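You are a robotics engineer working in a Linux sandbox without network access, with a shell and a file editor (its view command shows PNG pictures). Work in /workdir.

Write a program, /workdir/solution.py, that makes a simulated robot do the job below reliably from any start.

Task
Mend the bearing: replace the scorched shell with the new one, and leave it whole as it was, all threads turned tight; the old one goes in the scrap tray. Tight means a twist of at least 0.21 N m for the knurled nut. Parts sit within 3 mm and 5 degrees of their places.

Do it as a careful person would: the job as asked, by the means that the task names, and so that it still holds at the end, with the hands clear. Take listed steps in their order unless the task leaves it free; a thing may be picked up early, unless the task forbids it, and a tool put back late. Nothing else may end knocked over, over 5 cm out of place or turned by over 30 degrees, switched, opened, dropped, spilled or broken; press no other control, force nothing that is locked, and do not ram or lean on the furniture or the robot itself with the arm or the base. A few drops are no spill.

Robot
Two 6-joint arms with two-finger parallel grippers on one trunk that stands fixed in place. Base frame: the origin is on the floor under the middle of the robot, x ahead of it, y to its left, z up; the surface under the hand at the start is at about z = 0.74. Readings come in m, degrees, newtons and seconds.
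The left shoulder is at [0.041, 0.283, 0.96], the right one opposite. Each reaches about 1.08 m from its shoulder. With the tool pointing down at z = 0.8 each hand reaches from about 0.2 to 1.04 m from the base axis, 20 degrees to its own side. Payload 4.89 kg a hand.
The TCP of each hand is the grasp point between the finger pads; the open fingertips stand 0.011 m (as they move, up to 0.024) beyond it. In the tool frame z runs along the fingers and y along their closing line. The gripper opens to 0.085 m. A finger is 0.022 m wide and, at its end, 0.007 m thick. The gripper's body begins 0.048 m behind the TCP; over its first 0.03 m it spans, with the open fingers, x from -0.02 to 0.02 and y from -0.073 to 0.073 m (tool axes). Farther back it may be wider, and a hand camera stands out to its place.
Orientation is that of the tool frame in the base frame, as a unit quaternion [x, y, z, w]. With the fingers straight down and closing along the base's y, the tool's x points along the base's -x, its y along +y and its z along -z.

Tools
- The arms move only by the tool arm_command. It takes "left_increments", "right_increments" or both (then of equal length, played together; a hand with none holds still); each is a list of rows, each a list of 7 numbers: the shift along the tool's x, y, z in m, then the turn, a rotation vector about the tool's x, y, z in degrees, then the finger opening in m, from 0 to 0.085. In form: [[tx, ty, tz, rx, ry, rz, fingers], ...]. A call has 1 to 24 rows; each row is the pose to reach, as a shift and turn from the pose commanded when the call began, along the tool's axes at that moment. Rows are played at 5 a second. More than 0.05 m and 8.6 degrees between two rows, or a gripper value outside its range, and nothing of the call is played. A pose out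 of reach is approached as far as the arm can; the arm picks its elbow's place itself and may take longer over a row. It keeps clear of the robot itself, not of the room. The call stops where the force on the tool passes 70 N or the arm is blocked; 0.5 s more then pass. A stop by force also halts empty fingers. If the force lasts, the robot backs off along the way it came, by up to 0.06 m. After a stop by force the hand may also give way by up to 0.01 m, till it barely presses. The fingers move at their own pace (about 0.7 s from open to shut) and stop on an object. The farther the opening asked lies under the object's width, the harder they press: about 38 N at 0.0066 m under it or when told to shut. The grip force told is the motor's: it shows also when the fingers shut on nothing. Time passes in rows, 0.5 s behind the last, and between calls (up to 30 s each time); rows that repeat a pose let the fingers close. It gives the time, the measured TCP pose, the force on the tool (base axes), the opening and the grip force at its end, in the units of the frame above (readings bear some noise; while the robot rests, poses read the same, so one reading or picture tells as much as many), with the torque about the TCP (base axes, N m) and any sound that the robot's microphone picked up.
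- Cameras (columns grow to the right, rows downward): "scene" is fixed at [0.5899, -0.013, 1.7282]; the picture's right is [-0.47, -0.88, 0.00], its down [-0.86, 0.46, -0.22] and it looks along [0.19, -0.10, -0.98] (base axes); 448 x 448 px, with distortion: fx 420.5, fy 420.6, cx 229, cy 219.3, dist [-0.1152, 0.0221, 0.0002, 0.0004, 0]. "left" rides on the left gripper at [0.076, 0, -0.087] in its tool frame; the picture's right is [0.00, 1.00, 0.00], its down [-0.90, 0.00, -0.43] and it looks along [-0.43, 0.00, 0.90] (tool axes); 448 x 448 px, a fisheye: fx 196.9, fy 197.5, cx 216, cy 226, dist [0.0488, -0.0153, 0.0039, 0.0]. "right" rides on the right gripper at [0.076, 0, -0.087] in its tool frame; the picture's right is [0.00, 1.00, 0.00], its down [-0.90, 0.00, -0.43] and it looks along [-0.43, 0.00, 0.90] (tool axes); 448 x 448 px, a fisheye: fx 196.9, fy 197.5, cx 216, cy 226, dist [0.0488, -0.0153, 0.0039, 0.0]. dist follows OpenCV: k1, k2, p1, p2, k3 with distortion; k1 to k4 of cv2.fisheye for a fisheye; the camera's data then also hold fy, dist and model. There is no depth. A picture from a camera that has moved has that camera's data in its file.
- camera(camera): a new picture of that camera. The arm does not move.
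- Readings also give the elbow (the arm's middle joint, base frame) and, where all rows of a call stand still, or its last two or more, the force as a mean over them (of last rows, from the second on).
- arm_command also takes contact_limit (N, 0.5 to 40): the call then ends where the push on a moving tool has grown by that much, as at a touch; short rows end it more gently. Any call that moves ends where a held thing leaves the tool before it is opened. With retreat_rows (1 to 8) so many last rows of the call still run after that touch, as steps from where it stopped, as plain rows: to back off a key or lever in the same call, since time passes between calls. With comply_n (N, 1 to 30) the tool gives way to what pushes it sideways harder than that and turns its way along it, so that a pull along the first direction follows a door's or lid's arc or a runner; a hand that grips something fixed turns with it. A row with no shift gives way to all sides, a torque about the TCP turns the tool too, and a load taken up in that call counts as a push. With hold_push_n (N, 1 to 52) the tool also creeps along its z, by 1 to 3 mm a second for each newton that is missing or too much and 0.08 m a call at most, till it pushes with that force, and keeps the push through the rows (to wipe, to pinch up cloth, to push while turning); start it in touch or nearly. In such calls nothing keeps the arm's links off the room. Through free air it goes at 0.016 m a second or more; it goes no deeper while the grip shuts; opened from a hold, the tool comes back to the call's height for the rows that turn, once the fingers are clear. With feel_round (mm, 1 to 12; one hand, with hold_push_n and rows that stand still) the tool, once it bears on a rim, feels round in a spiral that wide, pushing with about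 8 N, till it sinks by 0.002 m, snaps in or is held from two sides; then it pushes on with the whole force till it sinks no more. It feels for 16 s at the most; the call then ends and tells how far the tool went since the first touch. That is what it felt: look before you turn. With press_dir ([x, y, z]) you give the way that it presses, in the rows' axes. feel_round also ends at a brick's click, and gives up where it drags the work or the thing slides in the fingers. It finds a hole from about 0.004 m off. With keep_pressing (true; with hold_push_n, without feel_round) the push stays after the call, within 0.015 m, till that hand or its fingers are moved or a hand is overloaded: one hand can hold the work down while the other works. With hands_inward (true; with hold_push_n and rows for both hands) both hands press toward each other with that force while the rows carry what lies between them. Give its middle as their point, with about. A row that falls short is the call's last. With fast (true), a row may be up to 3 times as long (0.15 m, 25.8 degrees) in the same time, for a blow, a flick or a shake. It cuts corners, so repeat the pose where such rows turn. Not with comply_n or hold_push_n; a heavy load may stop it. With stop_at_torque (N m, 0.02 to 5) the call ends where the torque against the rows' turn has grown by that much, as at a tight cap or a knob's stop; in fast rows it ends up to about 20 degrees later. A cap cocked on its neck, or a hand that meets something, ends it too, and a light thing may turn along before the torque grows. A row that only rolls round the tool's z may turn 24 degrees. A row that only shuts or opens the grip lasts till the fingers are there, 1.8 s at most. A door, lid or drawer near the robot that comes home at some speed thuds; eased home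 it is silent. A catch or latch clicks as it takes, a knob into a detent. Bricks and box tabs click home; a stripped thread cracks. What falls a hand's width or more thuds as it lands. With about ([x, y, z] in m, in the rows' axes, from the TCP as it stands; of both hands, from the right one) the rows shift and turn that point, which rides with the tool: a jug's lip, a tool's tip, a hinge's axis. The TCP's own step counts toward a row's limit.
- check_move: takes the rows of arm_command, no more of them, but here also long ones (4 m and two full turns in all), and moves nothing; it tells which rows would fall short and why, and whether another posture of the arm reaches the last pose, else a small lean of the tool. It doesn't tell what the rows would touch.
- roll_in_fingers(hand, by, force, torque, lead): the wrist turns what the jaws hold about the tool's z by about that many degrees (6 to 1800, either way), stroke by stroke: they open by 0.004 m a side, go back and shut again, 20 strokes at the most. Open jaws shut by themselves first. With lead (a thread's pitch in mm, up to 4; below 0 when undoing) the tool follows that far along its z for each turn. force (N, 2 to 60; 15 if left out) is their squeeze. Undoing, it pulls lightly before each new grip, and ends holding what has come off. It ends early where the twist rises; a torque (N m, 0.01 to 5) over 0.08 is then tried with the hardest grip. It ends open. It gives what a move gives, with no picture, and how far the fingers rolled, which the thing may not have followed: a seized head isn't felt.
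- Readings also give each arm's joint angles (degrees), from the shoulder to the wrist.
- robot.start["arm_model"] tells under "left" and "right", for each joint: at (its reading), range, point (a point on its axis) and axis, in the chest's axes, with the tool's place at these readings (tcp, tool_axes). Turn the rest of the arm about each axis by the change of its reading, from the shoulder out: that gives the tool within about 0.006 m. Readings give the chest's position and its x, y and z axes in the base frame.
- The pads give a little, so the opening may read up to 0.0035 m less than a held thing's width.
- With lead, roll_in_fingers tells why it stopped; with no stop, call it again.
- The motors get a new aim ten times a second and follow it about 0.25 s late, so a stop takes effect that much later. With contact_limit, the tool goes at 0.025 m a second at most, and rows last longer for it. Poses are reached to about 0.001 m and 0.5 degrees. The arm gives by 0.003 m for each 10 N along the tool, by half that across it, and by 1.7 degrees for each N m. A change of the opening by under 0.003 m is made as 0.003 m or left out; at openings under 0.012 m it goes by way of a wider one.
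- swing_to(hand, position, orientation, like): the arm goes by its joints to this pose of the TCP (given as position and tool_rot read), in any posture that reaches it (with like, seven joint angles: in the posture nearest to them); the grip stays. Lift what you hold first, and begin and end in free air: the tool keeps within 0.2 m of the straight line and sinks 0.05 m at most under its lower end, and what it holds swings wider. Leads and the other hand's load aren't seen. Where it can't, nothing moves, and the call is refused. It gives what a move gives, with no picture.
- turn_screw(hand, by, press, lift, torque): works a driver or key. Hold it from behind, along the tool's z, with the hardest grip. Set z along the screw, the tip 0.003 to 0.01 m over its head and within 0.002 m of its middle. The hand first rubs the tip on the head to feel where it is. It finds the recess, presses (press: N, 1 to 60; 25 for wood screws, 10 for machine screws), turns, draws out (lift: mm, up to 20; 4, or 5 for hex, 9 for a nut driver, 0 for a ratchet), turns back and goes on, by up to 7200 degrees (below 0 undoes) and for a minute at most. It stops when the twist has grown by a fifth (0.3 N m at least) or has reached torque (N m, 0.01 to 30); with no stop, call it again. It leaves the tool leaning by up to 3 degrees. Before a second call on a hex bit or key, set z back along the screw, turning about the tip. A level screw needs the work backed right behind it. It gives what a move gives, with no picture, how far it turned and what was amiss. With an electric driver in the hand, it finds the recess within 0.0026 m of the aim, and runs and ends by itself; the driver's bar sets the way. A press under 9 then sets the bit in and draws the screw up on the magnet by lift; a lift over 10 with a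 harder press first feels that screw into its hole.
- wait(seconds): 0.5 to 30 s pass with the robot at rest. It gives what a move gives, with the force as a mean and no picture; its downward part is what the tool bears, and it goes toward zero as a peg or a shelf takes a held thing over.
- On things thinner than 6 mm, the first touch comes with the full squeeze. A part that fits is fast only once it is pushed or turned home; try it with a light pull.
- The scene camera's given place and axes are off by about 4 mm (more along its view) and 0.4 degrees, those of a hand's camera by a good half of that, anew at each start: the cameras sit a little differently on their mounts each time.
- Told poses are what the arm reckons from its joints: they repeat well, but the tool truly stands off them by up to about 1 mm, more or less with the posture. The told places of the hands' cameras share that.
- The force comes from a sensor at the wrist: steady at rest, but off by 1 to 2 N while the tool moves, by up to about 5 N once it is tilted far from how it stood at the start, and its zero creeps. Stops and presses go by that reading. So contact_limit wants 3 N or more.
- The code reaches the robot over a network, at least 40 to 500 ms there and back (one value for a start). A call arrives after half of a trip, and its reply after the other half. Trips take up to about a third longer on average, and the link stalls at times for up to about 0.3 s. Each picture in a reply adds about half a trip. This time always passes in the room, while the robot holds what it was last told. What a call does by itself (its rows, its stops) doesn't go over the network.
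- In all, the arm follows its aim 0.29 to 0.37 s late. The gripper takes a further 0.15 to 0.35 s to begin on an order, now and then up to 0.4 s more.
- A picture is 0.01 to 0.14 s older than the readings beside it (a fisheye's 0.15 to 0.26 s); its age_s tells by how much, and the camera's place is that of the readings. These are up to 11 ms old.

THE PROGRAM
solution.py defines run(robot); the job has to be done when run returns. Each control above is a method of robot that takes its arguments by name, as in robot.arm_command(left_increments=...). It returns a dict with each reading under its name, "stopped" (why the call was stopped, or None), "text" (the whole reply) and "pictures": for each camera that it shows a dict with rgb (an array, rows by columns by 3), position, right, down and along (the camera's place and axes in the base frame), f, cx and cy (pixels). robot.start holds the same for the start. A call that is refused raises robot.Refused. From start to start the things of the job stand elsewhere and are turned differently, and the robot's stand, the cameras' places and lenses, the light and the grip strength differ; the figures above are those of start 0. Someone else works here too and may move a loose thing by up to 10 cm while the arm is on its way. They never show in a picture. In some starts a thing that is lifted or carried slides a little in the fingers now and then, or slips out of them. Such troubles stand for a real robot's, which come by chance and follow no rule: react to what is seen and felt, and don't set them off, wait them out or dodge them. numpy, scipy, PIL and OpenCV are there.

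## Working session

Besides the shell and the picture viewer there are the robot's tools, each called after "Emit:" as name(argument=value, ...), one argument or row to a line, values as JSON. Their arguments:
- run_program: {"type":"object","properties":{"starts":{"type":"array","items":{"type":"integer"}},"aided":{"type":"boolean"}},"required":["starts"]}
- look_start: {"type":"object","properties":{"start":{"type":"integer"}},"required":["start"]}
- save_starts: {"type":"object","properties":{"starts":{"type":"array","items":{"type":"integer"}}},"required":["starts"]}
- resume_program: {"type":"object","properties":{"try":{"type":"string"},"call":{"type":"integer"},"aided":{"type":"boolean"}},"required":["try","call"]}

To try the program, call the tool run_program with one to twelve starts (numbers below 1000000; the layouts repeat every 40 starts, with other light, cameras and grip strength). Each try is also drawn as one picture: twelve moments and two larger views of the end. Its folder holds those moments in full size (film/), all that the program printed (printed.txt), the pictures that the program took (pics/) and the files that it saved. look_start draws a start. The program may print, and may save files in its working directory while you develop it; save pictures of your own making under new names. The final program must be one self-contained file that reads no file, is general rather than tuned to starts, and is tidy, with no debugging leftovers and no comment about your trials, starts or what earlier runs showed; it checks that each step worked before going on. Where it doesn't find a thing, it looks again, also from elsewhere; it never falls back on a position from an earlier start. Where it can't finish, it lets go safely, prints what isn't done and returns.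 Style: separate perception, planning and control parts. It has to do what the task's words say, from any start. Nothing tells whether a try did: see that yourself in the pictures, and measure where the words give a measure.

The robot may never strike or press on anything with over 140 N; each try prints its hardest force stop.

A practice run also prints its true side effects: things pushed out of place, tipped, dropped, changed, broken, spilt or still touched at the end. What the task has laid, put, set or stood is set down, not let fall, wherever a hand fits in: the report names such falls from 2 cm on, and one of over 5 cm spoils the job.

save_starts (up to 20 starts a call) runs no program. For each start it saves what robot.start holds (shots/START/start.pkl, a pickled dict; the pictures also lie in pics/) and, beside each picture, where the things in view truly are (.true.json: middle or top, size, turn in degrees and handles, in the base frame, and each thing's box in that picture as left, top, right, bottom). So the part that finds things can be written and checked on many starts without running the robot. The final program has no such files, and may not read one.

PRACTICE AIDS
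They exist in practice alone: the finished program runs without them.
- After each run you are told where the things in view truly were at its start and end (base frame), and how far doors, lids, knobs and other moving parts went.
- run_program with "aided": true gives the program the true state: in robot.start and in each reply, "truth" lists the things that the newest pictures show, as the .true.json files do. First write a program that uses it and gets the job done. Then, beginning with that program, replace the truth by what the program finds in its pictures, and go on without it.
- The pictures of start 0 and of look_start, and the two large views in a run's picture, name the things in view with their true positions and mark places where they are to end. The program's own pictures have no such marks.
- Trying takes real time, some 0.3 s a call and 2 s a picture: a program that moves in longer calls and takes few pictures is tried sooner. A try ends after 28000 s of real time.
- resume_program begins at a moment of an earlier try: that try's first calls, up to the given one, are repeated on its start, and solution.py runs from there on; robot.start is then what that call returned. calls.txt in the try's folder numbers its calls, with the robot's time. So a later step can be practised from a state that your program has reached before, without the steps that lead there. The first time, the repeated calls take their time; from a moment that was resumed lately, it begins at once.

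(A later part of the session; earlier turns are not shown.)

```bash
cd /workdir && cat src/30_fit.py
```

```text
# ======================================================================================================
# Perception: pictures, and fitting part models to their edges
# ======================================================================================================

FINE_REACHES = (5, 3, 2, 1.5)


class Estimate:
    """A pose under estimation, and how far it may stray from its first value along and about its own axes."""

    def __init__(self, value, mm=0.0, degrees=0.0):
        self.prior, self.value = value.copy(), value.copy()
        self.spread = np.r_[np.broadcast_to(mm, 3) * MM, np.radians(np.broadcast_to(degrees, 3))]

    @property
    def free(self):
        return self.spread.any()

    def restart(self):
        self.value = self.prior.copy()


class Body:
    """A shape that sits at an offset from an estimated pose."""

    def __init__(self, shape, estimate, offset=np.eye(4)):
        self.shape, self.offset = shape, offset
        self.estimate = estimate if isinstance(estimate, Estimate) else Estimate(estimate)

    @property
    def place(self):
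        return self.estimate.value @ self.offset


def disc(radius):
    size = 2 * int(round(radius)) + 1
    return cv2.getStructuringElement(cv2.MORPH_ELLIPSE, (size, size))


def log_colours(image):
    """Redness, yellowness and brightness; differences in these hardly depend on a camera's gain or cast."""
    red, green, blue = np.moveaxis(np.log(image + 8.0), 2, 0)
    return np.dstack([red - green, green - blue, green])


def table_tint(rgb):
    """The colour of the wooden table: the warmest of the large, mildly coloured areas of a wide view."""
    colours = log_colours(cv2.GaussianBlur(np.asarray(rgb, np.float32), (0, 0), 0.8)).reshape(-1, 3)
    colours = colours[(np.abs(colours[:, 0] - colours[:, 1]) < 0.22) & (np.abs(colours[:, 2] - 4.7) < 0.7)]
    warmth, levels = colours[:, 0] + colours[:, 1], np.arange(-0.4, 1.1, 0.02)
    counts = ndimage.gaussian_filter1d(np.histogram(warmth, levels)[0].astype(float), 1.2)
    peaks = (counts == ndimage.maximum_filter1d(counts, 5)) & (counts > 0.08 * counts.max())
    return np.median(colours[np.abs(warmth - levels[:-1][peaks][-1] - 0.01) < 0.04], axis=0)


def colour_masks(image, tint):
    """The pixels that have each of the colours which tell the things apart."""
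    redness, yellowness, brightness = np.moveaxis(log_colours(image) - tint, 2, 0)
    plain = (np.abs(redness) < 0.04) & (np.abs(yellowness) < 0.04) & (np.abs(brightness) < 0.5)
    brightness = brightness - (np.median(brightness[plain]) if plain.sum() > 1000 else 0.0)
    warmth, skew = redness + yellowness, redness - yellowness
    blue = (redness < -0.3) & (yellowness < -0.33)
    return {'table': (np.abs(warmth + 0.01) < 0.15) & (np.abs(skew) < 0.12) & (brightness > -0.9) & (brightness < 0.27),
            'wood': (warmth > -0.12) & (warmth < 0.25) & (skew < 0.03) & (brightness >= 0.27),
            'bronze': (yellowness > 0.2) & ((redness > 0.06) | (image[..., 0] > 240)) & (skew < 0),
            'red': (redness > 0.3) & (yellowness < 0.5 * redness),
            'blue': blue,
            'steel': (warmth <= -0.15) & ~blue & (brightness > -0.7),
            'scorched': (brightness < -0.55) & (warmth > -0.22) & (redness < 0.3) & (yellowness < 0.2)}


class View:
    """A picture with its lens, its camera's place (corrected by the mount's estimate) and what blocks it."""

    def __init__(self, picture, tint, mount, blockers=()):
        self.image = cv2.GaussianBlur(np.asarray(picture['rgb'], np.float32), (0, 0), 0.6)
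        self.masks = colour_masks(self.image, tint)
        axes = Rotation.from_matrix(np.c_[picture['right'], picture['down'], picture['along']]).as_matrix()
        self.told = pose(picture['position'], axes)
        self.mount, self.blockers = mount, list(blockers)
        self.focal = np.array([picture['f'], picture.get('fy', picture['f'])], float)
        self.centre = np.array([picture['cx'], picture['cy']], float)
        self.fisheye = picture.get('model') == 'fisheye'
        self.dist = np.r_[np.asarray(picture.get('dist', ()), float), np.zeros(5)][:5]
        self.size = np.array(self.image.shape[1::-1])
        self.hidden = self._hidden_pixels()

    def _hidden_pixels(self):
        columns, rows = np.meshgrid(*(np.arange(1.5, length, 4) for length in self.size))
        pixels = np.c_[columns.ravel(), rows.ravel()]
        hidden = ~self.covers(pixels, 0)
        rays = self.rays(pixels[~hidden])
        hits = [body.shape.first_hit(body.place, self.eye, rays) for body in self.blockers]
        hidden[~hidden] = np.isfinite(np.min(hits + [np.full(len(rays), np.inf)], axis=0))
        return cv2.resize(hidden.reshape(rows.shape).astype(np.uint8), tuple(self.size), interpolation=0) > 0

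    @property
    def frame(self):
        return self.told @ self.mount.value

    @property
    def eye(self):
        return self.frame[:3, 3]

    def pixels_of(self, local):
        """Pixels of points that are given in the camera's own axes."""
        k = self.dist
        if self.fisheye:
            radial = np.maximum(np.hypot(local[:, 0], local[:, 1]), 1e-9)
            angle = np.arctan2(radial, local[:, 2])
            bent = angle * (1 + angle ** 2 * (k[0] + angle ** 2 * (k[1] + angle ** 2 * (k[2] + angle ** 2 * k[3]))))
            flat = local[:, :2] * (bent / radial)[:, None]
        else:
            x, y = np.clip(local[:, :2] / np.maximum(local[:, 2:], 1e-6), -1.1, 1.1).T
            r2 = x * x + y * y
            gain = 1 + r2 * (k[0] + r2 * (k[1] + r2 * k[4]))
            flat = np.c_[x * gain + 2 * k[2] * x * y + k[3] * (r2 + 2 * x * x),
                         y * gain + 2 * k[3] * x * y + k[2] * (r2 + 2 * y * y)]
        return flat * self.focal + self.centre

    def project(self, points):
        return self.pixels_of(carry(inverse(self.frame), points))

    def rays(self, pixels):
        """Unit directions, in the base frame, of the rays through these pixels."""
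        pixels = np.asarray(pixels, float).reshape(-1, 1, 2)
        matrix = np.array([[self.focal[0], 0, self.centre[0]], [0, self.focal[1], self.centre[1]], [0, 0, 1]])
        flat = (cv2.fisheye.undistortPoints(pixels, matrix, self.dist[:4]) if self.fisheye
                else cv2.undistortPoints(pixels, matrix, self.dist)).reshape(-1, 2)
        return unit(np.c_[flat, np.ones(len(flat))]) @ self.frame[:3, :3].T

    def on_level(self, pixels, height):
        """Where the rays through these pixels meet a level plane."""
        rays = self.rays(pixels)
        return self.eye + rays * ((height - self.eye[2]) / np.minimum(rays[:, 2], -0.05))[:, None]

    def covers(self, pixels, margin=3):
        inside = np.all((pixels >= margin) & (pixels < self.size - 1 - margin), axis=1)
        if self.fisheye:
            inside &= np.linalg.norm(pixels - self.centre, axis=1) < self.size.min() / 2 - 4 - margin
        return inside

    def sample(self, pixels):
        """The picture's colours at an array of pixels (... x 2)."""
        flat = pixels.reshape(-1, 2).astype(np.float32)
        padded = np.vstack([flat, np.zeros((1024 - len(flat) % 1024, 2), np.float32)]).reshape(-1, 1024, 2)
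        values = cv2.remap(self.image, padded, None, cv2.INTER_LINEAR, borderMode=cv2.BORDER_REPLICATE)
        return values.reshape(-1, 3)[:len(flat)].reshape(*pixels.shape[:-1], 3)

    def shows(self, mask, points):
        """For each point, whether it lies in the picture on a pixel of the mask."""
        pixels = self.project(points)
        columns, rows = np.clip(np.round(pixels), 0, self.size - 1).astype(int).T
        return mask[rows, columns] & self.covers(pixels, 0) & ((points - self.eye) @ self.frame[:3, 2] > 0)

    def scale(self, point):
        """Pixels for each metre at a point."""
        return self.focal[0] / np.linalg.norm(point - self.eye)

    def silhouette(self, bodies, colour=None, margin=2):
        """A mask of the bodies, or of where they show a colour; higher pieces cover lower ones."""
        mask = np.zeros(self.hidden.shape, np.uint8)
        pieces = [(carry(body.place, prism.corners), prism.colour) for body in bodies for prism in body.shape.prisms]
        for corners, own_colour in sorted(pieces, key=lambda piece: piece[0][:, 2].max()):
            if ((corners - self.eye) @ self.frame[:3, 2]).min() > 0:
                outline = cv2.convexHull(np.round(self.project(corners)).astype(np.int32))
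                cv2.fillConvexPoly(mask, outline, int(colour in (None, own_colour)))
        return cv2.dilate(mask, disc(margin)) > 0

    def sees(self, points, bodies=()):
        """Which points lie in the picture with nothing in front of them."""
        seen = self.covers(self.project(points))
        if seen.any():
            offsets = points[seen] - self.eye
            distances = np.linalg.norm(offsets, axis=1)
            free = np.ones(len(offsets), bool)
            for body in [*bodies, *self.blockers]:
                hits = body.shape.first_hit(body.place, self.eye, offsets / distances[:, None])
                free &= hits > distances - 0.3 * MM
            seen[seen] = free
        return seen

    def visible_edges(self, body, bodies):
        """Indices of the body's edge samples that should show as edges in this picture."""
        edges, place = body.shape.edges, body.place
        sight = edges[:, :3] - carry(inverse(place), self.eye)
        first, second = (sight * edges[:, 6:9]).sum(1) < 0, (sight * edges[:, 9:12]).sum(1) < 0
        end_on = np.abs((unit(sight) * edges[:, 3:6]).sum(1)) > 0.96
        chosen = np.nonzero(np.where(edges[:, 12] > 0, first | second, first != second) & ~end_on)[0]
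        outward = unit(edges[chosen, 6:9] + edges[chosen, 9:12])
        return chosen[self.sees(carry(place, edges[chosen, :3] + 0.15 * MM * outward), bodies)]


class EdgeMatch:
    """For the visible edge samples of one body in one view: the picture's edge found next to each."""

    STEP = 0.5
    CLEAR_EDGE = 8.0

    def __init__(self, view, body, bodies, reach):
        self.view, self.body = view, body
        self.chosen = view.visible_edges(body, bodies)
        edges = body.shape.edges[self.chosen]
        self.points = carry(body.offset, edges[:, :3])
        pixels = view.project(carry(body.place, edges[:, :3]))
        along = unit(view.project(carry(body.place, edges[:, :3] + 0.1 * MM * edges[:, 3:6])) - pixels)
        self.across = np.c_[-along[:, 1], along[:, 0]]
        steps = np.arange(-reach - 2 * self.STEP, reach + 2.1 * self.STEP, self.STEP)
        line = pixels[:, None] + steps[:, None] * self.across[:, None]
        profile = sum(view.sample(line + side * along[:, None]) for side in (-1, 0, 1)) / 3
        slope = np.linalg.norm(profile[:, 2:] - profile[:, :-2], axis=2) / (2 * self.STEP)
        before, here, after, steps = slope[:, :-2], slope[:, 1:-1], slope[:, 2:], steps[2:-2]
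        appeal = np.sqrt(here) * np.exp(-0.5 * (steps / (0.6 * reach)) ** 2) * ((here >= before) & (here > after))
        rows, best = np.arange(len(pixels)), appeal.argmax(1)
        before, here, after = before[rows, best], here[rows, best], after[rows, best]
        fine = np.clip(0.5 * (after - before) / np.maximum(2 * here - before - after, 1e-6), -0.5, 0.5)
        self.found = pixels + (steps[best] + fine * self.STEP)[:, None] * self.across
        self.strength = np.clip((here - 2.0) / self.CLEAR_EDGE, 0, 1) * (appeal[rows, best] > 0)

    def linearised(self):
        """The misses in pixels, and how they change with small motions of the body and of the camera."""
        body_to_camera = inverse(self.view.frame) @ self.body.estimate.value
        local = carry(body_to_camera, self.points)
        pixels = self.view.pixels_of(local)
        slope = np.stack([((self.view.pixels_of(local + 1e-5 * axis) - pixels) * self.across).sum(1) / 1e-5
                          for axis in np.eye(3)], axis=1)
        own = slope @ body_to_camera[:3, :3]
        misses = ((pixels - self.found) * self.across).sum(1)
        return misses, np.c_[own, np.cross(self.points, own)], -np.c_[slope, np.cross(local, slope)]

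    def agreement(self):
        """For each sample, 1 where a clear edge lies right on it, down to 0 where there is none."""
        return self.strength * np.exp(-0.5 * (self.linearised()[0] / 0.7) ** 2)


def fit_edges(views, bodies, reaches=FINE_REACHES, scenery=()):
    """Moves the free estimates of the bodies and of the cameras' mounts till the models' edges lie on
    those of the pictures. Gives the share of the models' edges that the pictures bear out."""
    unknowns = [e for e in dict.fromkeys([b.estimate for b in bodies] + [v.mount for v in views]) if e.free]
    spread = np.maximum(np.concatenate([e.spread for e in unknowns] + [[]]), 1e-8)
    matches = []
    for reach in reaches:
        matches = [EdgeMatch(view, body, [*bodies, *scenery], reach) for view in views for body in bodies]
        for _ in range(3 if unknowns else 0):
            strayed = np.concatenate([motion_of(inverse(e.prior) @ e.value) for e in unknowns])
            normal, pull = np.eye(len(spread)), -strayed / spread
            for match in matches:
                misses, by_body, by_camera = match.linearised()
                slopes = np.zeros((len(misses), len(spread)))
                for estimate, block in ((match.body.estimate, by_body), (match.view.mount, by_camera)):
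                    if estimate.free:
                        column = 6 * unknowns.index(estimate)
                        slopes[:, column:column + 6] = block * spread[column:column + 6]
                weights = match.strength / (1 + (misses / (0.35 * reach)) ** 2) / (0.5 + 0.1 * reach ** 2)
                normal += slopes.T @ (slopes * weights[:, None])
                pull -= slopes.T @ (misses * weights)
            for estimate, step in zip(unknowns, (np.linalg.solve(normal, pull) * spread).reshape(-1, 6)):
                estimate.value = estimate.value @ small_motion(step)
    borne_out = np.concatenate([match.agreement() for match in matches])
    return borne_out.sum() / max(len(borne_out), 20)
```

```bash
cd /workdir && cat src/35_find.py
```

```text
# ======================================================================================================
# Perception: finding things, and the bare parts of the table
# ======================================================================================================

Sighting = namedtuple('Sighting', 'place score freedom', defaults=[None])
Sighting.__doc__ = 'A pose, how well the pictures bear it out, and the freedom (mm, degrees) that its fit had.'
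Patch = namedtuple('Patch', 'centre extents on_table')
Patch.__doc__ = 'A patch of one colour: its middle pixel, how far it extends in each direction, and its surroundings.'
DIRECTIONS = np.array(circle(1.0, sides=16))
LEVEL_FREEDOM, FULL_FREEDOM, SEAT_FREEDOM = ((8, 8, 0), (0, 0, 15)), (8, 15), ((0.7, 0.7, 3), 1)
BOARD_HEIGHT = 14 * MM


def find_patches(view, kind, known, table):
    """Patches of a kind's colour and about its size, which none of the known bodies accounts for."""
    mask = view.masks[kind.colour] & ~view.hidden & ~view.silhouette(known, kind.colour)
    scale = view.focal[0] / max(view.eye[2] - table, 0.1)
    mask = cv2.morphologyEx(mask.astype(np.uint8), cv2.MORPH_OPEN, disc(max(1, 2.2 * MM * scale)))
    mask = cv2.morphologyEx(mask, cv2.MORPH_CLOSE, disc(0.07 * kind.shape.radius * scale))
    explained = view.hidden | view.silhouette(known)
    patches = []
    for contour in cv2.findContours(mask, cv2.RETR_LIST, cv2.CHAIN_APPROX_SIMPLE)[0]:
        centre, radius = cv2.minEnclosingCircle(contour)
        expected = kind.shape.radius * view.scale(view.on_level(centre, table)[0])
        if cv2.contourArea(contour, True) < 0 and 0.35 * expected < radius < 1.7 * expected:
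            inside = cv2.fillConvexPoly(np.zeros_like(mask), cv2.convexHull(contour), 1)
            ring = (cv2.dilate(inside, disc(3 + 0.15 * radius)) > cv2.dilate(inside, disc(2))) & ~explained
            on_table = ((view.masks['table'] | view.masks['wood'])[ring].sum() + 10) / (ring.sum() + 10)
            patches.append(Patch(np.array(centre), (contour[:, 0] @ DIRECTIONS.T).max(0) + 0.5, on_table))
    return patches


def match_outline(view, kind, patch, ways, levels):
    """Poses, each a way of lying on one of the levels, ranked by how well their outline matches a patch's."""
    ways = np.array([lifted(way, level) for level in levels for way in ways])
    middles = ways[:, :3, :3] @ kind.shape.middle + ways[:, :3, 3]
    hulls = (kind.hull - kind.shape.middle) @ ways[:, :3, :3].transpose(0, 2, 1)
    pixels = np.tile(patch.centre, (len(ways), 1))
    for _ in range(2):
        centres = view.on_level(pixels, middles[:, 2])
        outlines = view.project((hulls + centres[:, None]).reshape(-1, 3)).reshape(len(ways), -1, 2)
        gaps = patch.extents - (outlines @ DIRECTIONS.T).max(1)
        steps = gaps @ DIRECTIONS * 2 / len(DIRECTIONS)
        pixels = pixels + steps
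    misfits = np.abs(gaps - steps @ DIRECTIONS.T).mean(1) / patch.extents.mean()
    ways[:, :3, 3] += view.on_level(pixels, middles[:, 2]) - middles
    return [Sighting(ways[k], max(0.0, 1 - 3 * misfits[k])) for k in np.argsort(misfits)]


def varied(kind, guesses, count):
    """The first few guesses that differ from one another by more than a fit can make up for."""
    chosen = []
    for guess in guesses:
        twins = kind.twins(guess.place)
        if not any(distance(guess.place, other.place) < 12 * MM
                   and np.einsum('kij,ij->k', twins[:, :3, :3], other.place[:3, :3]).max() > 2.87 for other in chosen):
            chosen.append(guess)
        if len(chosen) == count:
            break
    return chosen


def ways_of_lying(kind, how):
    """Poses on z = 0: 'upright', on any other of its faces ('toppled'), 'leaning', or 'anyhow'."""
    turns = [turn('z', angle) for angle in range(0, 360, 15)]
    own = turns[:kind.period // 15]
    if how == 'upright':
        return [way @ kind.rests[0] for way in own]
    if how == 'toppled':
        return [way @ rest for rest in kind.rests[1:] for way in turns]
    tilts = (20,) if how == 'leaning' else (45, 75, 105, 135, 160)
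    return [kind.grounded(towards @ turn('y', tilt) @ way) for tilt in tilts for towards in turns[::2]
            for way in own[::1 if how == 'leaning' else 2]]


def colour_agreement(view, kind, place, known):
    """The share of a thing's visible upper faces that has their colours in the picture."""
    shape = kind.shape
    normals = shape.normals @ place[:3, :3].T
    points = carry(place, shape.points) + 0.3 * MM * normals
    seen = (normals[:, 2] > 0.3) & ((unit(view.eye - points) * normals).sum(1) > 0.2)
    seen[seen] = view.sees(points[seen], [Body(shape, place), *known])
    groups = [(colour, points[seen & (shape.colours == colour)]) for colour in view.masks]
    return np.mean([view.shows(view.masks[colour], group).sum() / max(len(group), 8) for colour, group in groups
                    if colour == kind.colour or len(group) > 0.2 * seen.sum()])


def refine(kind, place, views, known, freedom, reaches=FINE_REACHES, pivot=None):
    """Fits a pose to pictures, with this freedom along and about the axes of a pivot (else of its middle).
    The score tells how well the pictures' edges and colours bear the pose out."""
    pivot = pose(carry(place, kind.shape.middle)) if pivot is None else pivot
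    body = Body(kind.shape, Estimate(pivot, *freedom), inverse(pivot) @ place)
    for view in views:
        view.mount.restart()
    edges = fit_edges(views, [body], reaches, known)
    colour = np.mean([colour_agreement(view, kind, body.place, known) for view in views])
    return Sighting(body.place, edges * min(1.0, 0.3 + colour), freedom)


def plausibility(kind, place, view, known, table):
    """Near 1 for a pose in the open; less if it sinks into the table or into known things, or hides behind them."""
    shape = kind.shape
    points = carry(place, shape.points - 1.5 * MM * shape.normals)[::1 + len(shape.points) // 200]
    ranges = np.linalg.norm(points - view.eye, axis=1)
    buried, hidden = np.zeros((2, len(points)), bool)
    for body in known:
        buried |= body.shape.contains(carry(inverse(body.place), points))
        hidden |= body.shape.first_hit(body.place, view.eye, unit(points - view.eye)) < ranges
    sunk = max(0.0, table - shape.lowest(place) - 2 * MM)
    return np.exp(-sunk / (15 * MM) - max(0.0, buried.mean() - 0.05) / 0.15) * min(1.0, 1.4 - hidden.mean())


def judge(kind, place, views, known, table, freedom):
    """Refines the pose of a thing at rest, and weighs its score by how likely a thing is to lie like that."""
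    reaches = FINE_REACHES if kind.grasps else (9, 7, *FINE_REACHES)
    place, score, _ = refine(kind, place, views, known, freedom, reaches)
    score *= plausibility(kind, place, views[-1], known, table) * (0.93 if freedom is FULL_FREEDOM else 1.0)
    return Sighting(place, score, freedom)


def best_first(sightings):
    return sorted(sightings, key=lambda sighting: -sighting.score)


def rough_sightings(view, kind, known, table):
    """Where things of a kind seem to stand in a wide view, the likeliest first."""
    sightings = []
    for patch in find_patches(view, kind, known, table):
        best = match_outline(view, kind, patch, ways_of_lying(kind, 'upright'), [table])[0]
        steepness = -unit(best.place[:3, 3] - view.eye)[2]
        if patch.on_table > 0.3 and steepness > 0.35:
            colour = colour_agreement(view, kind, best.place, known)
            sightings.append(Sighting(best.place, (0.2 + best.score) * (0.2 + colour) * min(1.0, 0.3 + patch.on_table)))
    return best_first(sightings)


def levels_under(view, patch, known, table):
    """The heights on which a loose thing that shows as this patch may lie."""
    ray = view.rays(patch.centre)
    reach = min([body.shape.first_hit(body.place, view.eye, ray)[0] for body in known], default=np.inf)
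    behind = max(table, view.eye[2] + ray[0, 2] * reach)
    return [behind] + [level for level in (table, table + BOARD_HEIGHT) if abs(level - behind) > 6 * MM]


def find_poses(kind, view, known, table, near, radius):
    """Poses, however they lie, for a thing that shows close to a point; the best first."""
    def off(patch):
        return gap(view.on_level(patch.centre, near[2])[0], near)

    patches = sorted(find_patches(view, kind, known, table), key=off)
    patches = [patch for patch in patches if patch.on_table > 0.2 and off(patch) < radius][:3]
    stages = (('upright', 5), ('leaning', 12), ('toppled', 8), ('anyhow', 20)) if kind.grasps else (('upright', 3),)
    sightings = []
    for how, count in stages:
        for patch in patches:
            under = levels_under(view, patch, known, table) if kind.grasps else [table]
            for guess in varied(kind, match_outline(view, kind, patch, ways_of_lying(kind, how), under), count):
                flat = how in ('upright', 'toppled') and kind.shape.lowest(guess.place) < table + BOARD_HEIGHT + MM
                sightings.append(judge(kind, guess.place, [view], known, table, LEVEL_FREEDOM if flat else FULL_FREEDOM))
        if any(sighting.score > kind.clear_score for sighting in sightings):
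            break
    return best_first(sightings)


def fit_held(kind, tool, place, view, known):
    """Fits a thing between the fingers: first as it was gripped, then as it may have slid or turned there."""
    pads = tool @ shift(z=15 * MM)

    def fit(slide, freedom, reaches):
        return refine(kind, pads @ slide @ inverse(pads) @ place, [view], known, freedom, reaches, pads @ slide)

    spin = 3.0 if kind is CAP else 0.5
    gripped = fit(np.eye(4), ((1.5, 0.3, 0.7), (0.3, 0.5, spin)), FINE_REACHES)
    if gripped.score > kind.clear_score:
        return gripped
    slides = [shift(x, 0, z) @ turn('y', angle)
              for x, z, angle in product((0, -4 * MM, 4 * MM), (0, 5 * MM), (0, -12, 12))]
    slid = best_first(fit(slide, ((4, 0.3, 4), (1.5, 10, 2 * spin)), (6, 4, 3, 2, 1.5)) for slide in slides)[0]
    return slid if slid.score > gripped.score + 0.04 else gripped


class TableMap:
    """Which parts of the table have been seen bare, and what unknown things may stand on the rest."""

    CELL = 5 * MM
    CORNER = np.array([0.0, -0.9])
    SLOPE, TALLEST, NEARBY = 2.0, 0.28, 0.08

    def __init__(self):
        self.evidence = np.zeros((280, 360))
        self.centres = self.CORNER + self.CELL * (np.indices(self.evidence.shape).reshape(2, -1).T + 0.5)
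        self.clutter = self.clutter_nearby = self.inland = np.zeros(self.evidence.shape)

    def add(self, view, known, table):
        """Weighs a picture in; near views count for more than far ones, and new ones for more than old."""
        points = np.c_[self.centres, np.full(len(self.centres), table)]
        offsets = points - view.eye
        distances = np.linalg.norm(offsets, axis=1)
        in_view = (-offsets[:, 2] > 0.45 * distances) & view.shows(~view.hidden, points)
        explained = in_view & view.shows(view.silhouette(known, None, 3), points)
        self.evidence.ravel()[explained] = np.maximum(self.evidence.ravel()[explained], 0)
        seen = in_view & ~explained
        votes = np.where(view.shows(view.masks['table'], points[seen]), 1, -1) * (view.focal[0] / distances[seen]) ** 2
        old = self.evidence.ravel()[seen]
        self.evidence.ravel()[seen] = old * (1 - 0.6 * np.minimum(1, np.abs(votes) / (np.abs(old) + 1))) + votes
        bare = cv2.morphologyEx((self.evidence > 0).astype(np.uint8), cv2.MORPH_OPEN, disc(3))
        pieces = ndimage.label(cv2.dilate(bare | self.footprints(known), disc(4)))[0] * bare
        if pieces.any():
            largest = bare * (pieces == 1 + np.bincount(pieces.ravel())[1:].argmax())
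            top = cv2.fillConvexPoly(np.zeros_like(bare), cv2.convexHull(cv2.findNonZero(largest)), 1)
            self.inland = self.CELL * ndimage.distance_transform_edt(top)
            covered = ndimage.binary_fill_holes(self.evidence < 0) & (largest == 0) & (self.evidence != 0)
            covered = cv2.morphologyEx(covered.astype(np.uint8), cv2.MORPH_OPEN, disc(2))
            depth = self.CELL * ndimage.distance_transform_edt(covered)
            self.clutter = np.minimum(self.SLOPE * depth, self.TALLEST) * (self.inland > 0.02)
            self.clutter_nearby = cv2.dilate(self.clutter.astype(np.float32), disc(self.NEARBY / self.CELL))

    def at(self, layer, points):
        cells = np.clip(((points[..., :2] - self.CORNER) / self.CELL).astype(int), 0, np.array(layer.shape) - 1)
        return layer[cells[..., 0], cells[..., 1]]

    def footprints(self, bodies):
        mask = np.zeros(self.evidence.shape, np.uint8)
        for body in bodies:
            cells = (carry(body.place, body.shape.hull)[:, 1::-1] - self.CORNER[::-1]) / self.CELL
            cv2.fillConvexPoly(mask, cv2.convexHull(cells.astype(np.int32)), 1)
        return mask

    def room(self, bodies):
        """For each cell, how far it lies from the bodies and from all that is not bare table."""
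        taken = cv2.morphologyEx((self.evidence <= 0).astype(np.uint8), cv2.MORPH_OPEN, np.ones((2, 2), np.uint8))
        return self.CELL * ndimage.distance_transform_edt(((taken | self.footprints(bodies)) == 0) & (self.inland > 0))
```

```bash
cd /workdir && cat src/40_plan.py
```

```text
# ======================================================================================================
# Planning: what is known of the workplace, what an arm reaches, and how to take, carry and lay things
# ======================================================================================================

STANDOFF = 45 * MM
Goal = namedtuple('Goal', 'place cost')
Transfer = namedtuple('Transfer', 'grasp place')


class Part:
    """A thing of the job, its pose (None while it is held or unknown) and its seat in the bearing's frame."""

    def __init__(self, name, kind, seat=None):
        self.name, self.kind, self.seat, self.place = name, kind, seat, None

    @property
    def middle(self):
        return carry(self.place, self.kind.shape.middle)


class Workplace:
    """All that is known of the table and the things on it."""

    def __init__(self):
        self.table, self.map = NOMINAL_TABLE, TableMap()
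        self.bearing = Part('bearing', BEARING)
        self.tray, self.board = Part('scrap tray', TRAY), Part('parts board', BOARD)
        self.old_shell = Part('scorched shell', OLD_SHELL, np.eye(4))
        self.new_shell = Part('new shell', NEW_SHELL, np.eye(4))
        self.cap = Part('cap', CAP, np.eye(4))
        self.nuts = [Part(name, NUT, shift(side * STUD_OFFSET, 0, CAP_TOP))
                     for name, side in (('first nut', -1), ('second nut', 1))]
        self.parts = [self.bearing, self.tray, self.board, self.old_shell, self.new_shell, self.cap, *self.nuts]

    def set_bearing(self, place):
        """From here on the bearing is known as a housing with parts on their seats."""
        self.bearing.kind, self.bearing.place = HOUSING, place
        self.table = place[2, 3] - SHAFT_HEIGHT
        for part in (self.old_shell, self.cap, *self.nuts):
            part.place = self.seat(part)

    def seat(self, part):
        return self.bearing.place @ part.seat

    def height_on_seat(self, part):
        """How far a part stands above its seat, or None if it is not in line with that."""
        offset = inverse(self.seat(part)) @ part.place
        return offset[2, 3] if np.hypot(*offset[:2, 3]) < 4 * MM and lean(offset) < 10 else None

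    def lies_in_tray(self, part):
        middle = carry(inverse(self.tray.place), part.middle)
        return np.all(np.abs(middle - TRAY.shape.middle) < np.ptp(TRAY.shape.hull, axis=0) / 2)

    def bodies(self, without=None):
        return [Body(part.kind.shape, part.place) for part in self.parts
                if part.place is not None and part is not without]

    def obstacles(self, without=None):
        """Points all over the known things."""
        return np.vstack([np.zeros((0, 3))] + [carry(body.place, points) for body in self.bodies(without)
                                               for points in (body.shape.outline, body.shape.points)])

    def clutter_tops(self):
        heights = self.map.clutter.ravel()
        return np.c_[self.map.centres, self.table + heights][heights > 0]

    def depth_in_clutter(self, points, thick=False):
        """How deep the worst of each group of points lies in the room that unknown things may take.
        Thick points stand for an arm's links, and need room to their sides too."""
        heights = self.map.at(self.map.clutter_nearby if thick else self.map.clutter, points)
        return np.maximum((self.table + heights - points[..., 2]) * (heights > 0), 0).max(-1)


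class Chain:
    """The joints of one arm, to tell which tool poses it reaches and in what posture."""

    LEAST_BEND, END_MARGIN = 14, 8
    LINK_ROOM = 0.09

    def __init__(self, start, hand):
        model = start['arm_model'][hand]
        chest = pose(start['chest position'], np.transpose(start['chest axes']))
        real = np.linalg.norm(model['axis'], axis=1) > 0.5
        self.axes = unit(np.array(model['axis'])[real]) @ chest[:3, :3].T
        self.points = carry(chest, np.array(model['point'])[real])
        self.home = np.array(model['at'])[real]
        self.limits = np.array(model['range'])[real] + (self.END_MARGIN, -self.END_MARGIN)
        self.limits[2, 0] = self.LEAST_BEND
        self.tool = chest @ pose(model['tcp'], Rotation.from_matrix(np.transpose(model['tool_axes'])).as_matrix())
        self.roll_sign = np.sign(self.axes[-1] @ self.tool[:3, 2])

    def forward(self, angles):
        """For rows of joint angles: the tool's pose, and each joint's axis and place."""
        frames, axes, points = np.tile(np.eye(4), (len(angles), 1, 1)), [], []
        for axis, point, change in zip(self.axes, self.points, np.radians(angles - self.home).T):
            axes.append(frames[:, :3, :3] @ axis)
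            points.append(frames[:, :3, :3] @ point + frames[:, :3, 3])
            step = np.tile(np.eye(4), (len(angles), 1, 1))
            step[:, :3, :3] = Rotation.from_rotvec(np.outer(change, axis)).as_matrix()
            step[:, :3, 3] = point - step[:, :3, :3] @ point
            frames = frames @ step
        return frames @ self.tool, np.stack(axes, 1), np.stack(points, 1)

    def postures(self, tools):
        """For each tool pose: whether it is reached, the wrist's roll, and points under the forearm and wrist."""
        angles = np.tile(self.home, (len(tools), 1))
        angles[:, -1] += self.roll_sign * roll_between(self.tool, tools)
        for _ in range(18):
            reached, axes, points = self.forward(angles)
            misses = np.c_[tools[:, :3, 3] - reached[:, :3, 3],
                           Rotation.from_matrix(tools[:, :3, :3] @ reached[:, :3, :3].swapaxes(1, 2)).as_rotvec()]
            slopes = np.concatenate([np.cross(axes, reached[:, None, :3, 3] - points), axes], axis=2)
            steps = np.linalg.solve(slopes @ slopes.swapaxes(1, 2) + 1e-4 * np.eye(6), slopes @ misses[..., None])[..., 0]
            angles += np.degrees(steps / np.maximum(1, np.abs(steps).max(1, keepdims=True) / 0.4))
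            angles[:, :-1] = np.clip(angles[:, :-1], *self.limits[:-1].T)
        rolls = self.roll_sign * wrap(angles[:, -1])
        good = (np.abs(misses).max(1) < 1 * MM) & (np.abs(rolls) < self.limits[-1, 1])
        links = np.linspace(points[:, 2:5], points[:, 3:6], 5, axis=1).reshape(len(tools), -1, 3)
        return good, rolls, links - (0, 0, self.LINK_ROOM)


class Planner:
    """Chooses grasps, places, viewpoints and routes by their costs."""

    MOST_TILT, MARGIN, LOWEST_CARRY = 55, 20 * MM, 45 * MM

    def __init__(self, work):
        self.work = work

    def efforts(self, arm, tools):
        """The cost for an arm of each tool pose; endless where it does not get there."""
        good, rolls, links = arm.chain.postures(tools)
        good &= links[..., 2].min(1) > self.work.table
        costs = np.abs(rolls - arm.roll) / 400 + self.work.depth_in_clutter(links, thick=True) / 0.02
        return np.where(good, costs, np.inf)

    def crowding(self, tool, gripper, obstacles):
        """The cost of having little room round the gripper; endless where it would touch something."""
        room = gripper.clearance(tool, obstacles[np.linalg.norm(obstacles - tool[:3, 3], axis=1) < 0.15])
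        if room < 0.5 * MM:
            return np.inf
        return 3 * max(0.0, 1 - room / (12 * MM)) + self.work.depth_in_clutter(carry(tool, gripper.corners)) / 0.03

    def ranked(self, arm, tools, grasps, costs, obstacles):
        """Yields the cost and index of each tool pose that the arm can take with its grasp, the cheap ones first."""
        tilts = np.degrees(np.arccos(np.clip(-tools[:, 2, 2], -1, 1)))
        corners = np.array([grasp.gripper.corners for grasp in grasps])
        lowest = (corners @ tools[:, 2, :3, None]).min((1, 2)) + tools[:, 2, 3]
        costs = costs + tilts / 25
        usable = np.nonzero((tilts < self.MOST_TILT) & (lowest > self.work.table + 1.5 * MM))[0]
        usable = usable[np.argsort(costs[usable])]
        for batch in (usable[k:k + 100] for k in range(0, len(usable), 100)):
            totals = costs[batch] + self.efforts(arm, lifted(tools[batch], STANDOFF))
            entries = [(total + self.crowding(tools[k], grasps[k].gripper, obstacles), k)
                       for total, k in zip(totals, batch) if total < np.inf]
            yield from sorted(entry for entry in entries if entry[0] < np.inf)

    def takes(self, arm, part, grasps):
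        """Yields the cost and grasp for each way to take a part where it lies."""
        tools = part.place @ np.array([grasp.tool for grasp in grasps])
        costs = np.array([grasp.cost for grasp in grasps])
        for cost, k in self.ranked(arm, tools, grasps, costs, self.work.obstacles(part)):
            yield cost, grasps[k]

    def put(self, arm, part, grasp, goals):
        """The cost and place of the best goal for a part held in this grasp; the place is None if there is none."""
        if not goals:
            return np.inf, None
        places, costs = (np.array(column) for column in zip(*goals))
        best = next(self.ranked(arm, places @ grasp.tool, [grasp] * len(goals), costs, self.work.obstacles(part)), None)
        return (np.inf, None) if best is None else (best[0], places[best[1]])

    def transfer(self, arm, part, grasps, goals):
        """The best way to take a part and bring it to one of the goals, or None."""
        ways = ((cost, grasp, *self.put(arm, part, grasp, goals)) for cost, grasp in self.takes(arm, part, grasps))
        ways = [(take + put, Transfer(grasp, place))
                for take, grasp, put, place in islice((way for way in ways if way[3] is not None), 6)]
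        return min(ways, key=lambda way: way[0])[1] if ways else None

    def reaches_over(self, arm, points, height):
        """For each point, the least cost of holding the tool straight down at a height over it."""
        tools = np.array([shift(*point[:2], height) @ turn('z', angle) @ DOWN for point in points for angle in (0, 90)])
        return self.efforts(arm, tools).reshape(-1, 2).min(1)

    def fitness_cost(self, arm):
        """How ill an arm suits the work: it has to reach the studs, and should reach the tray and the table round."""
        work = self.work
        studs = [work.seat(nut)[:3, 3] for nut in work.nuts]
        tray = [] if work.tray.place is None else [work.tray.middle]
        around = circle(0.12, work.bearing.place[:2, 3], sides=8)
        return (self.reaches_over(arm, studs, work.table + 0.16).sum()
                + np.minimum(self.reaches_over(arm, studs + tray, work.table + 0.07), 20).sum()
                + np.minimum(self.reaches_over(arm, around, work.table + 0.07), 5).mean())

    def spots(self, part, rest, arms):
        """Goals on bare table near the bearing, clear of its edge and of other things, that all these arms reach."""
        work, shape = self.work, part.kind.shape
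        room = work.map.room(work.bodies(part))
        steps = np.arange(-0.36, 0.37, 0.015)
        points = np.array(list(product(steps, steps))) + work.bearing.place[:2, 3]
        points = points[work.map.at(room, points) > 25 * MM]
        if not len(points):
            return []
        ways = np.array([turn('z', angle) @ rest for angle in range(0, 360, 30)])
        feet = points[:, None, None] + np.array([carry(way, shape.hull)[:, :2] for way in ways])
        free, inland = work.map.at(room, feet).min(2), work.map.at(work.map.inland, feet).min(2)
        costs = (np.linalg.norm(points - work.bearing.place[:2, 3], axis=1)[:, None] / 0.08
                 + work.map.at(work.map.clutter_nearby, feet).max(2) / 0.06
                 + np.maximum(40 * MM - free, 0) / (8 * MM) + np.maximum(90 * MM - inland, 0) / (25 * MM))
        costs[(free < 10 * MM) | (inland < 25 * MM)] = np.inf
        for arm in arms:
            costs += self.reaches_over(arm, points, work.table + 0.2)[:, None]
        goals = []
        for _ in range(5):
            k = costs.min(1).argmin()
            goals += [Goal(shift(*points[k], work.table) @ twin, cost) for way, cost in zip(ways, costs[k])
                      if cost < np.inf for twin in part.kind.twins(way)]
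            costs[np.linalg.norm(points - points[k], axis=1) < 40 * MM] = np.inf
        return goals

    def in_tray(self, rest):
        floor = self.work.tray.place @ shift(z=TRAY_FLOOR)
        return [Goal(floor @ turn('z', angle) @ rest, 0.0) for angle in range(0, 360, 30)]

    def viewpoint(self, arm, point, height, unlike=()):
        """The cost and tool pose of the best view down on a point, from elsewhere than the camera places given."""
        choices = list(product((0.0, 0.04, 0.07, 0.10, 0.14, 0.19), range(0, 360, 30)))
        tools = np.array([shift(*point[:2], self.work.table + height) @ turn('z', angle) @ DOWN @ shift(-ahead)
                          for ahead, angle in choices])
        corners = Gripper(FULL_OPENING).corners @ tools[:, :3, :3].swapaxes(1, 2) + tools[:, None, :3, 3]
        costs = self.efforts(arm, tools) + self.work.depth_in_clutter(corners) / 0.03
        costs += np.array([abs(ahead - 0.04) / 0.03 for ahead, _ in choices])
        for earlier in unlike:
            costs += np.maximum(0.09 - gap((tools @ CAMERA_PLACE)[:, :3], earlier), 0) / 0.02
        best = tools[costs.argmin()]
        return costs.min(), at_height(best, max(best[2, 3], self.clear_height(best, best, arm.solid)))

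    def clear_height(self, start, end, solid):
        """The least height of the tool at which the points that ride with it pass over everything on a way."""
        offsets = np.vstack([solid @ frame[:3, :3].T for frame in (start, end)])
        radii = gap(offsets, 0) + self.MARGIN
        things = np.vstack([self.work.obstacles(), self.work.clutter_tops()])
        gaps = distances_to_line(things, start[:3, 3], end[:3, 3])
        near = gaps < radii.max()
        depths = np.where(radii > gaps[near, None], -offsets[:, 2], -np.inf).max(1)
        return np.max(things[near, 2] + depths + self.MARGIN,
                      initial=self.work.table + self.LOWEST_CARRY - offsets[:, 2].min())

    def route(self, start, end, solid):
        """The poses to pass on a way that goes up, across and down."""
        height = self.clear_height(start, end, solid)
        return [at_height(frame, height) for frame in (start, end) if frame[2, 3] < height - 3 * MM] + [end]
```

```bash
cd /workdir && cat src/50_control.py
```

```text
# ======================================================================================================
# Control: cameras, arm moves, and the skills of the hands
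# ======================================================================================================

class Mishap(Exception):
    """A step did not go as planned; it can be tried again."""


class Unfinished(Exception):
    """The job cannot be finished."""


Load = namedtuple('Load', 'part grasp')


class Camera:
    def __init__(self, robot, name, mount):
        self.robot, self.name, self.mount = robot, name, mount
        self.tint = table_tint(robot.start['pictures'][name]['rgb'])

    def view(self, blockers=()):
        return View(self.robot.camera(camera=self.name)['pictures'][self.name], self.tint, self.mount, blockers)


class Arm:
    """One arm, its gripper and its camera. Rows count from the commanded pose, so that is kept as the aim."""

    ROW_TURN, ROW_ROLL, CALL_ROWS = 8.0, 23.9, 21

    def __init__(self, robot, hand, readings):
        self.robot, self.hand, self.readings = robot, hand, readings
        self.chain = Chain(robot.start, hand)
        self.camera = Camera(robot, hand, Estimate(np.eye(4), 2.5, 0.3))
        self.aim, self.opening = self.tool, min(self.width, FULL_OPENING)
        self.load, self.parked = None, False

    def reading(self, name):
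        return self.readings[f'{self.hand}_{name}']

    @property
    def tool(self):
        return pose(self.reading('position'), Rotation.from_quat(self.reading('tool_rot')).as_matrix())

    @property
    def width(self):
        return self.reading('width')

    @property
    def roll(self):
        """The wrist's angle, counted about the tool's z."""
        return self.chain.roll_sign * self.reading('joint angles')[-1]

    @property
    def twist(self):
        """The torque against a roll about the tool's z."""
        return -np.dot(self.reading('moment'), self.tool[:3, 2])

    @property
    def load_place(self):
        return self.tool @ inverse(self.load.grasp.tool)

    @property
    def solid(self):
        """Points, in the tool's frame, that outline the gripper and what it holds."""
        if not self.load:
            return Gripper(0.0, FULL_OPENING).corners
        hull = carry(inverse(self.load.grasp.tool), self.load.part.kind.shape.hull)
        return np.vstack([self.load.grasp.gripper.corners, hull])

    def _note(self, reply):
        """Takes the readings of a reply in, and makes sure that the load is still held."""
        self.readings.update(reply)
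        if self.load and (self.width < self.load.grasp.width - 4 * MM or 'left the tool' in (reply['stopped'] or '')):
            part, part.place = self.load.part, self.load_place
            self.load, self.aim = None, self.tool
            raise Mishap(f'the {part.name} slipped out of the fingers')

    def _play(self, steps, end, **limits):
        """Plays steps (a shift, then a rotation vector in degrees). Tells whether one of the limits ended them."""
        start, rows = self.aim, [[*map(float, step), float(self.opening)] for step in steps]
        try:
            reply = self.robot.arm_command(**{f'{self.hand}_increments': rows}, **limits)
        except self.robot.Refused as refusal:
            raise Mishap(f'a move was refused ({refusal})') from refusal
        self._note(reply)
        stopped, line = reply['stopped'] or '', unit(end[:3, 3] - start[:3, 3])
        if "row's line" in stopped:
            self.aim = pose(start[:3, 3] + line * (line @ (self.tool[:3, 3] - start[:3, 3])), start[:3, :3])
        elif stopped or any('out of reach' in name for name in reply):
            self.aim = self.tool
        else:
            self.aim = end
        if stopped and 'asked' not in stopped:
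            raise Mishap(f'the {self.hand} arm was stopped')
        return bool(stopped)

    def move(self, target, opening=None, stride=0.04, **limits):
        """Goes straight to a pose, rolling the way that the wrist allows. Tells whether a limit ended the move."""
        self.opening = self.opening if opening is None else opening
        start, way = self.aim, target[:3, 3] - self.aim[:3, 3]
        roll = roll_between(start, target)
        if abs(roll) > 5 or np.linalg.norm(way) > 0.1:
            wanted = self.chain.postures(target[None])[1][0] - self.roll
            roll = wanted + wrap(roll - wanted)
        swing = motion_of(inverse(start @ turn('z', roll)) @ target) * (0, 0, 0, 1, 1, 1)
        angle = np.hypot(roll, np.degrees(np.linalg.norm(swing)))
        count = 1 + int(max(np.linalg.norm(way) / stride, angle / self.ROW_TURN))
        path = [pose(share * way) @ start @ turn('z', share * roll) @ small_motion(share * swing)
                for share in np.arange(1, count + 1) / count]
        for leg in np.array_split(path, 1 + (count - 1) // self.CALL_ROWS):
            steps = np.array([motion_of(inverse(self.aim) @ frame) for frame in leg])
            if self._play(np.c_[steps[:, :3], np.degrees(steps[:, 3:])], leg[-1], **limits):
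                return True
        if not limits and np.linalg.norm(way) > 0.01:
            drift = motion_of(inverse(self.aim) @ self.tool)
            self.aim = self.aim @ small_motion(drift * (1.0 if np.linalg.norm(drift[:3]) > 4 * MM else 0.3))
        return False

    def feel_to(self, target, force, stride=3 * MM):
        """Moves slowly towards a pose till the hand meets this force; tells whether it did."""
        return self.move(target, stride=stride, contact_limit=force)

    def roll_by(self, degrees, lead=0.0, row=ROW_ROLL, **limits):
        """Rolls round the tool's z, advancing by a lead for each turn. Tells whether a limit ended the roll."""
        count, advance = int(np.ceil(abs(degrees) / row + 1e-6)), lead * degrees / 360
        steps = np.outer(np.arange(1, count + 1) / count, (0, 0, advance, 0, 0, degrees))
        return self._play(steps, self.aim @ shift(z=advance) @ turn('z', degrees), **limits)

    def grip(self, opening):
        self.opening = float(np.clip(opening, 0.0, FULL_OPENING))
        self._play([np.zeros(6)], self.aim)

    def settle(self):
        self._note({'stopped': None, **self.robot.wait(seconds=0.5)})

    def squeezes(self):
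        """Whether the fingers, once at rest, press on something."""
        if self.width > self.opening + 2 * MM:
            self.settle()
        return self.width > self.opening + 2 * MM

    def view(self, of_load=False):
        """A picture from the hand's camera, once the arm is at rest."""
        self.settle()
        blockers = [Body(Gripper(self.width), self.tool)]
        if self.load and not of_load:
            blockers.append(Body(self.load.part.kind.shape, self.load_place))
        return self.camera.view(blockers)


class Hands:
    """Carries things about with either arm, while the other waits out of the way."""

    PARKING = {'left': (0.55, 0.38, 1.10), 'right': (0.55, -0.38, 1.10)}
    SQUEEZE, TOUCH = 8 * MM, 5.0

    def __init__(self, robot, planner):
        readings = dict(robot.start)
        self.arms = [Arm(robot, hand, readings) for hand in self.PARKING]
        self.planner = planner

    def _follow(self, arm, target, opening):
        *route, end = self.planner.route(arm.aim, target, arm.solid)
        for waypoint in route:
            arm.move(waypoint)
        arm.move(end, opening)

    def park(self, arms=None):
        for arm in self.arms if arms is None else arms:
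            if not arm.parked:
                target = pose(self.PARKING[arm.hand]) @ DOWN
                if arm.aim[2, 3] > self.planner.work.table + 0.2:
                    arm.move(at_height(arm.aim, max(arm.aim[2, 3], target[2, 3])))
                self._follow(arm, target, None)
                arm.parked = True

    def travel(self, arm, target, opening=None):
        self.park([other for other in self.arms if other is not arm])
        arm.parked = False
        self._follow(arm, target, opening)

    def reach_round(self, arm, part, grasp):
        """Brings the open fingers to either side of a part."""
        tool = part.place @ grasp.tool
        self.travel(arm, tool @ shift(z=-STANDOFF), grasp.opening)
        arm.feel_to(tool, self.TOUCH, 5 * MM)
        if distance(arm.tool, tool) > 4 * MM:
            self.withdraw(arm)
            raise Mishap(f'the fingers did not get round the {part.name}')

    def shut_on(self, arm, part, grasp):
        arm.grip(grasp.width - self.SQUEEZE)
        if abs(arm.width - grasp.width) > 3.5 * MM:
            self.release(arm, grasp.opening)
            raise Mishap(f'the fingers did not shut on the {part.name}')

    def lift(self, arm, part, grasp):
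        """Raises a part that the fingers have shut on."""
        arm.load, part.place = Load(part, grasp), None
        arm.move(lifted(arm.aim, STANDOFF + 5 * MM), stride=10 * MM)

    def take(self, arm, part, grasp):
        self.reach_round(arm, part, grasp)
        self.shut_on(arm, part, grasp)
        self.lift(arm, part, grasp)

    def withdraw(self, arm):
        arm.move(arm.aim @ shift(z=-STANDOFF), stride=15 * MM)

    def release(self, arm, opening):
        arm.load = None
        arm.grip(opening)
        self.withdraw(arm)

    def lay(self, arm, place):
        """Lowers the load till it rests on something at this place, and lets it go."""
        part, grasp = arm.load
        tool = place @ grasp.tool
        self.travel(arm, lifted(tool, STANDOFF))
        touched = arm.feel_to(lifted(tool, -15 * MM), self.TOUCH)
        if not touched or arm.tool[2, 3] > tool[2, 3] + 15 * MM:
            arm.move(lifted(tool, STANDOFF))
            raise Mishap(f'the {part.name} did not come to rest where it should')
        part.place = place
        self.release(arm, grasp.opening)


class Threads:
    """Turns the knurled nuts on their studs, a stroke of the wrist at a time."""

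    STROKE_END, OPEN, LIGHT, HARD = 165, 36 * MM, 24 * MM, 0.0
    RESISTANCE, AIM_TWIST, LEAST_TWIST = 0.1, 0.35, 0.27

    def __init__(self, arm):
        self.arm = arm

    def wind_back(self, direction):
        self.arm.grip(self.OPEN)
        self.arm.roll_by(-direction * self.STROKE_END - self.arm.roll)

    def stroke(self, direction, **limits):
        """Turns the nut with a light grip as far as the wrist goes; gives the angle and whether a limit ended it."""
        self.arm.grip(self.LIGHT)
        if self.arm.width < self.LIGHT + 1.5 * MM:
            raise Mishap('the fingers missed the nut')
        before = self.arm.roll
        stopped = self.arm.roll_by(direction * self.STROKE_END - before, THREAD_PITCH, **limits)
        return abs(self.arm.roll - before), stopped

    def holds(self):
        """Whether the nut in the fingers withstands a light pull; if not, it has been lifted a little."""
        start = self.arm.aim
        held = self.arm.feel_to(lifted(start, 7 * MM), 4.0, 1.5 * MM)
        if held:
            self.arm.move(start)
        return held

    def undo(self, height):
        """Unscrews the nut between the fingers, which stands this high on its seat, and ends holding it."""
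        to_go = (THREAD_START - CAP_TOP - height) / THREAD_PITCH * 360
        for count in range(12):
            self.wind_back(-1)
            if count == 0 or to_go < -360:
                self.arm.grip(self.HARD)
                self.arm.roll_by(-20, row=3)
            to_go -= self.stroke(-1)[0]
            if to_go < 0 and not self.holds():
                return
        raise Mishap('the nut did not come off')

    def tighten(self):
        """Turns the nut on in small steps with the hardest grip; gives the greatest twist that it took."""
        self.arm.grip(self.OPEN)
        idle = self.arm.twist
        if self.arm.roll > self.STROKE_END - 90:
            self.arm.roll_by(-120)
        self.arm.settle()
        idle = (idle + self.arm.twist) / 2
        self.arm.grip(self.HARD)
        twists = [0.0]
        while len(twists) < 30 and twists[-1] < self.AIM_TWIST and (len(twists) < 6 or max(twists) > 0.15):
            self.arm.roll_by(2.5, row=1.25)
            twists.append(self.arm.twist - idle)
        self.arm.grip(self.OPEN)
        return max(twists)

    def run_down(self):
        """Screws the nut between the fingers on till it is tight; gives the number of turns that this took."""
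        turned = 0.0
        for _ in range(14):
            self.wind_back(1)
            angle, resisted = self.stroke(1, stop_at_torque=self.RESISTANCE)
            turned += angle
            if (resisted or turned > 7 * 360) and self.tighten() > self.LEAST_TWIST:
                return turned / 360
        raise Mishap('the nut did not get tight')
```

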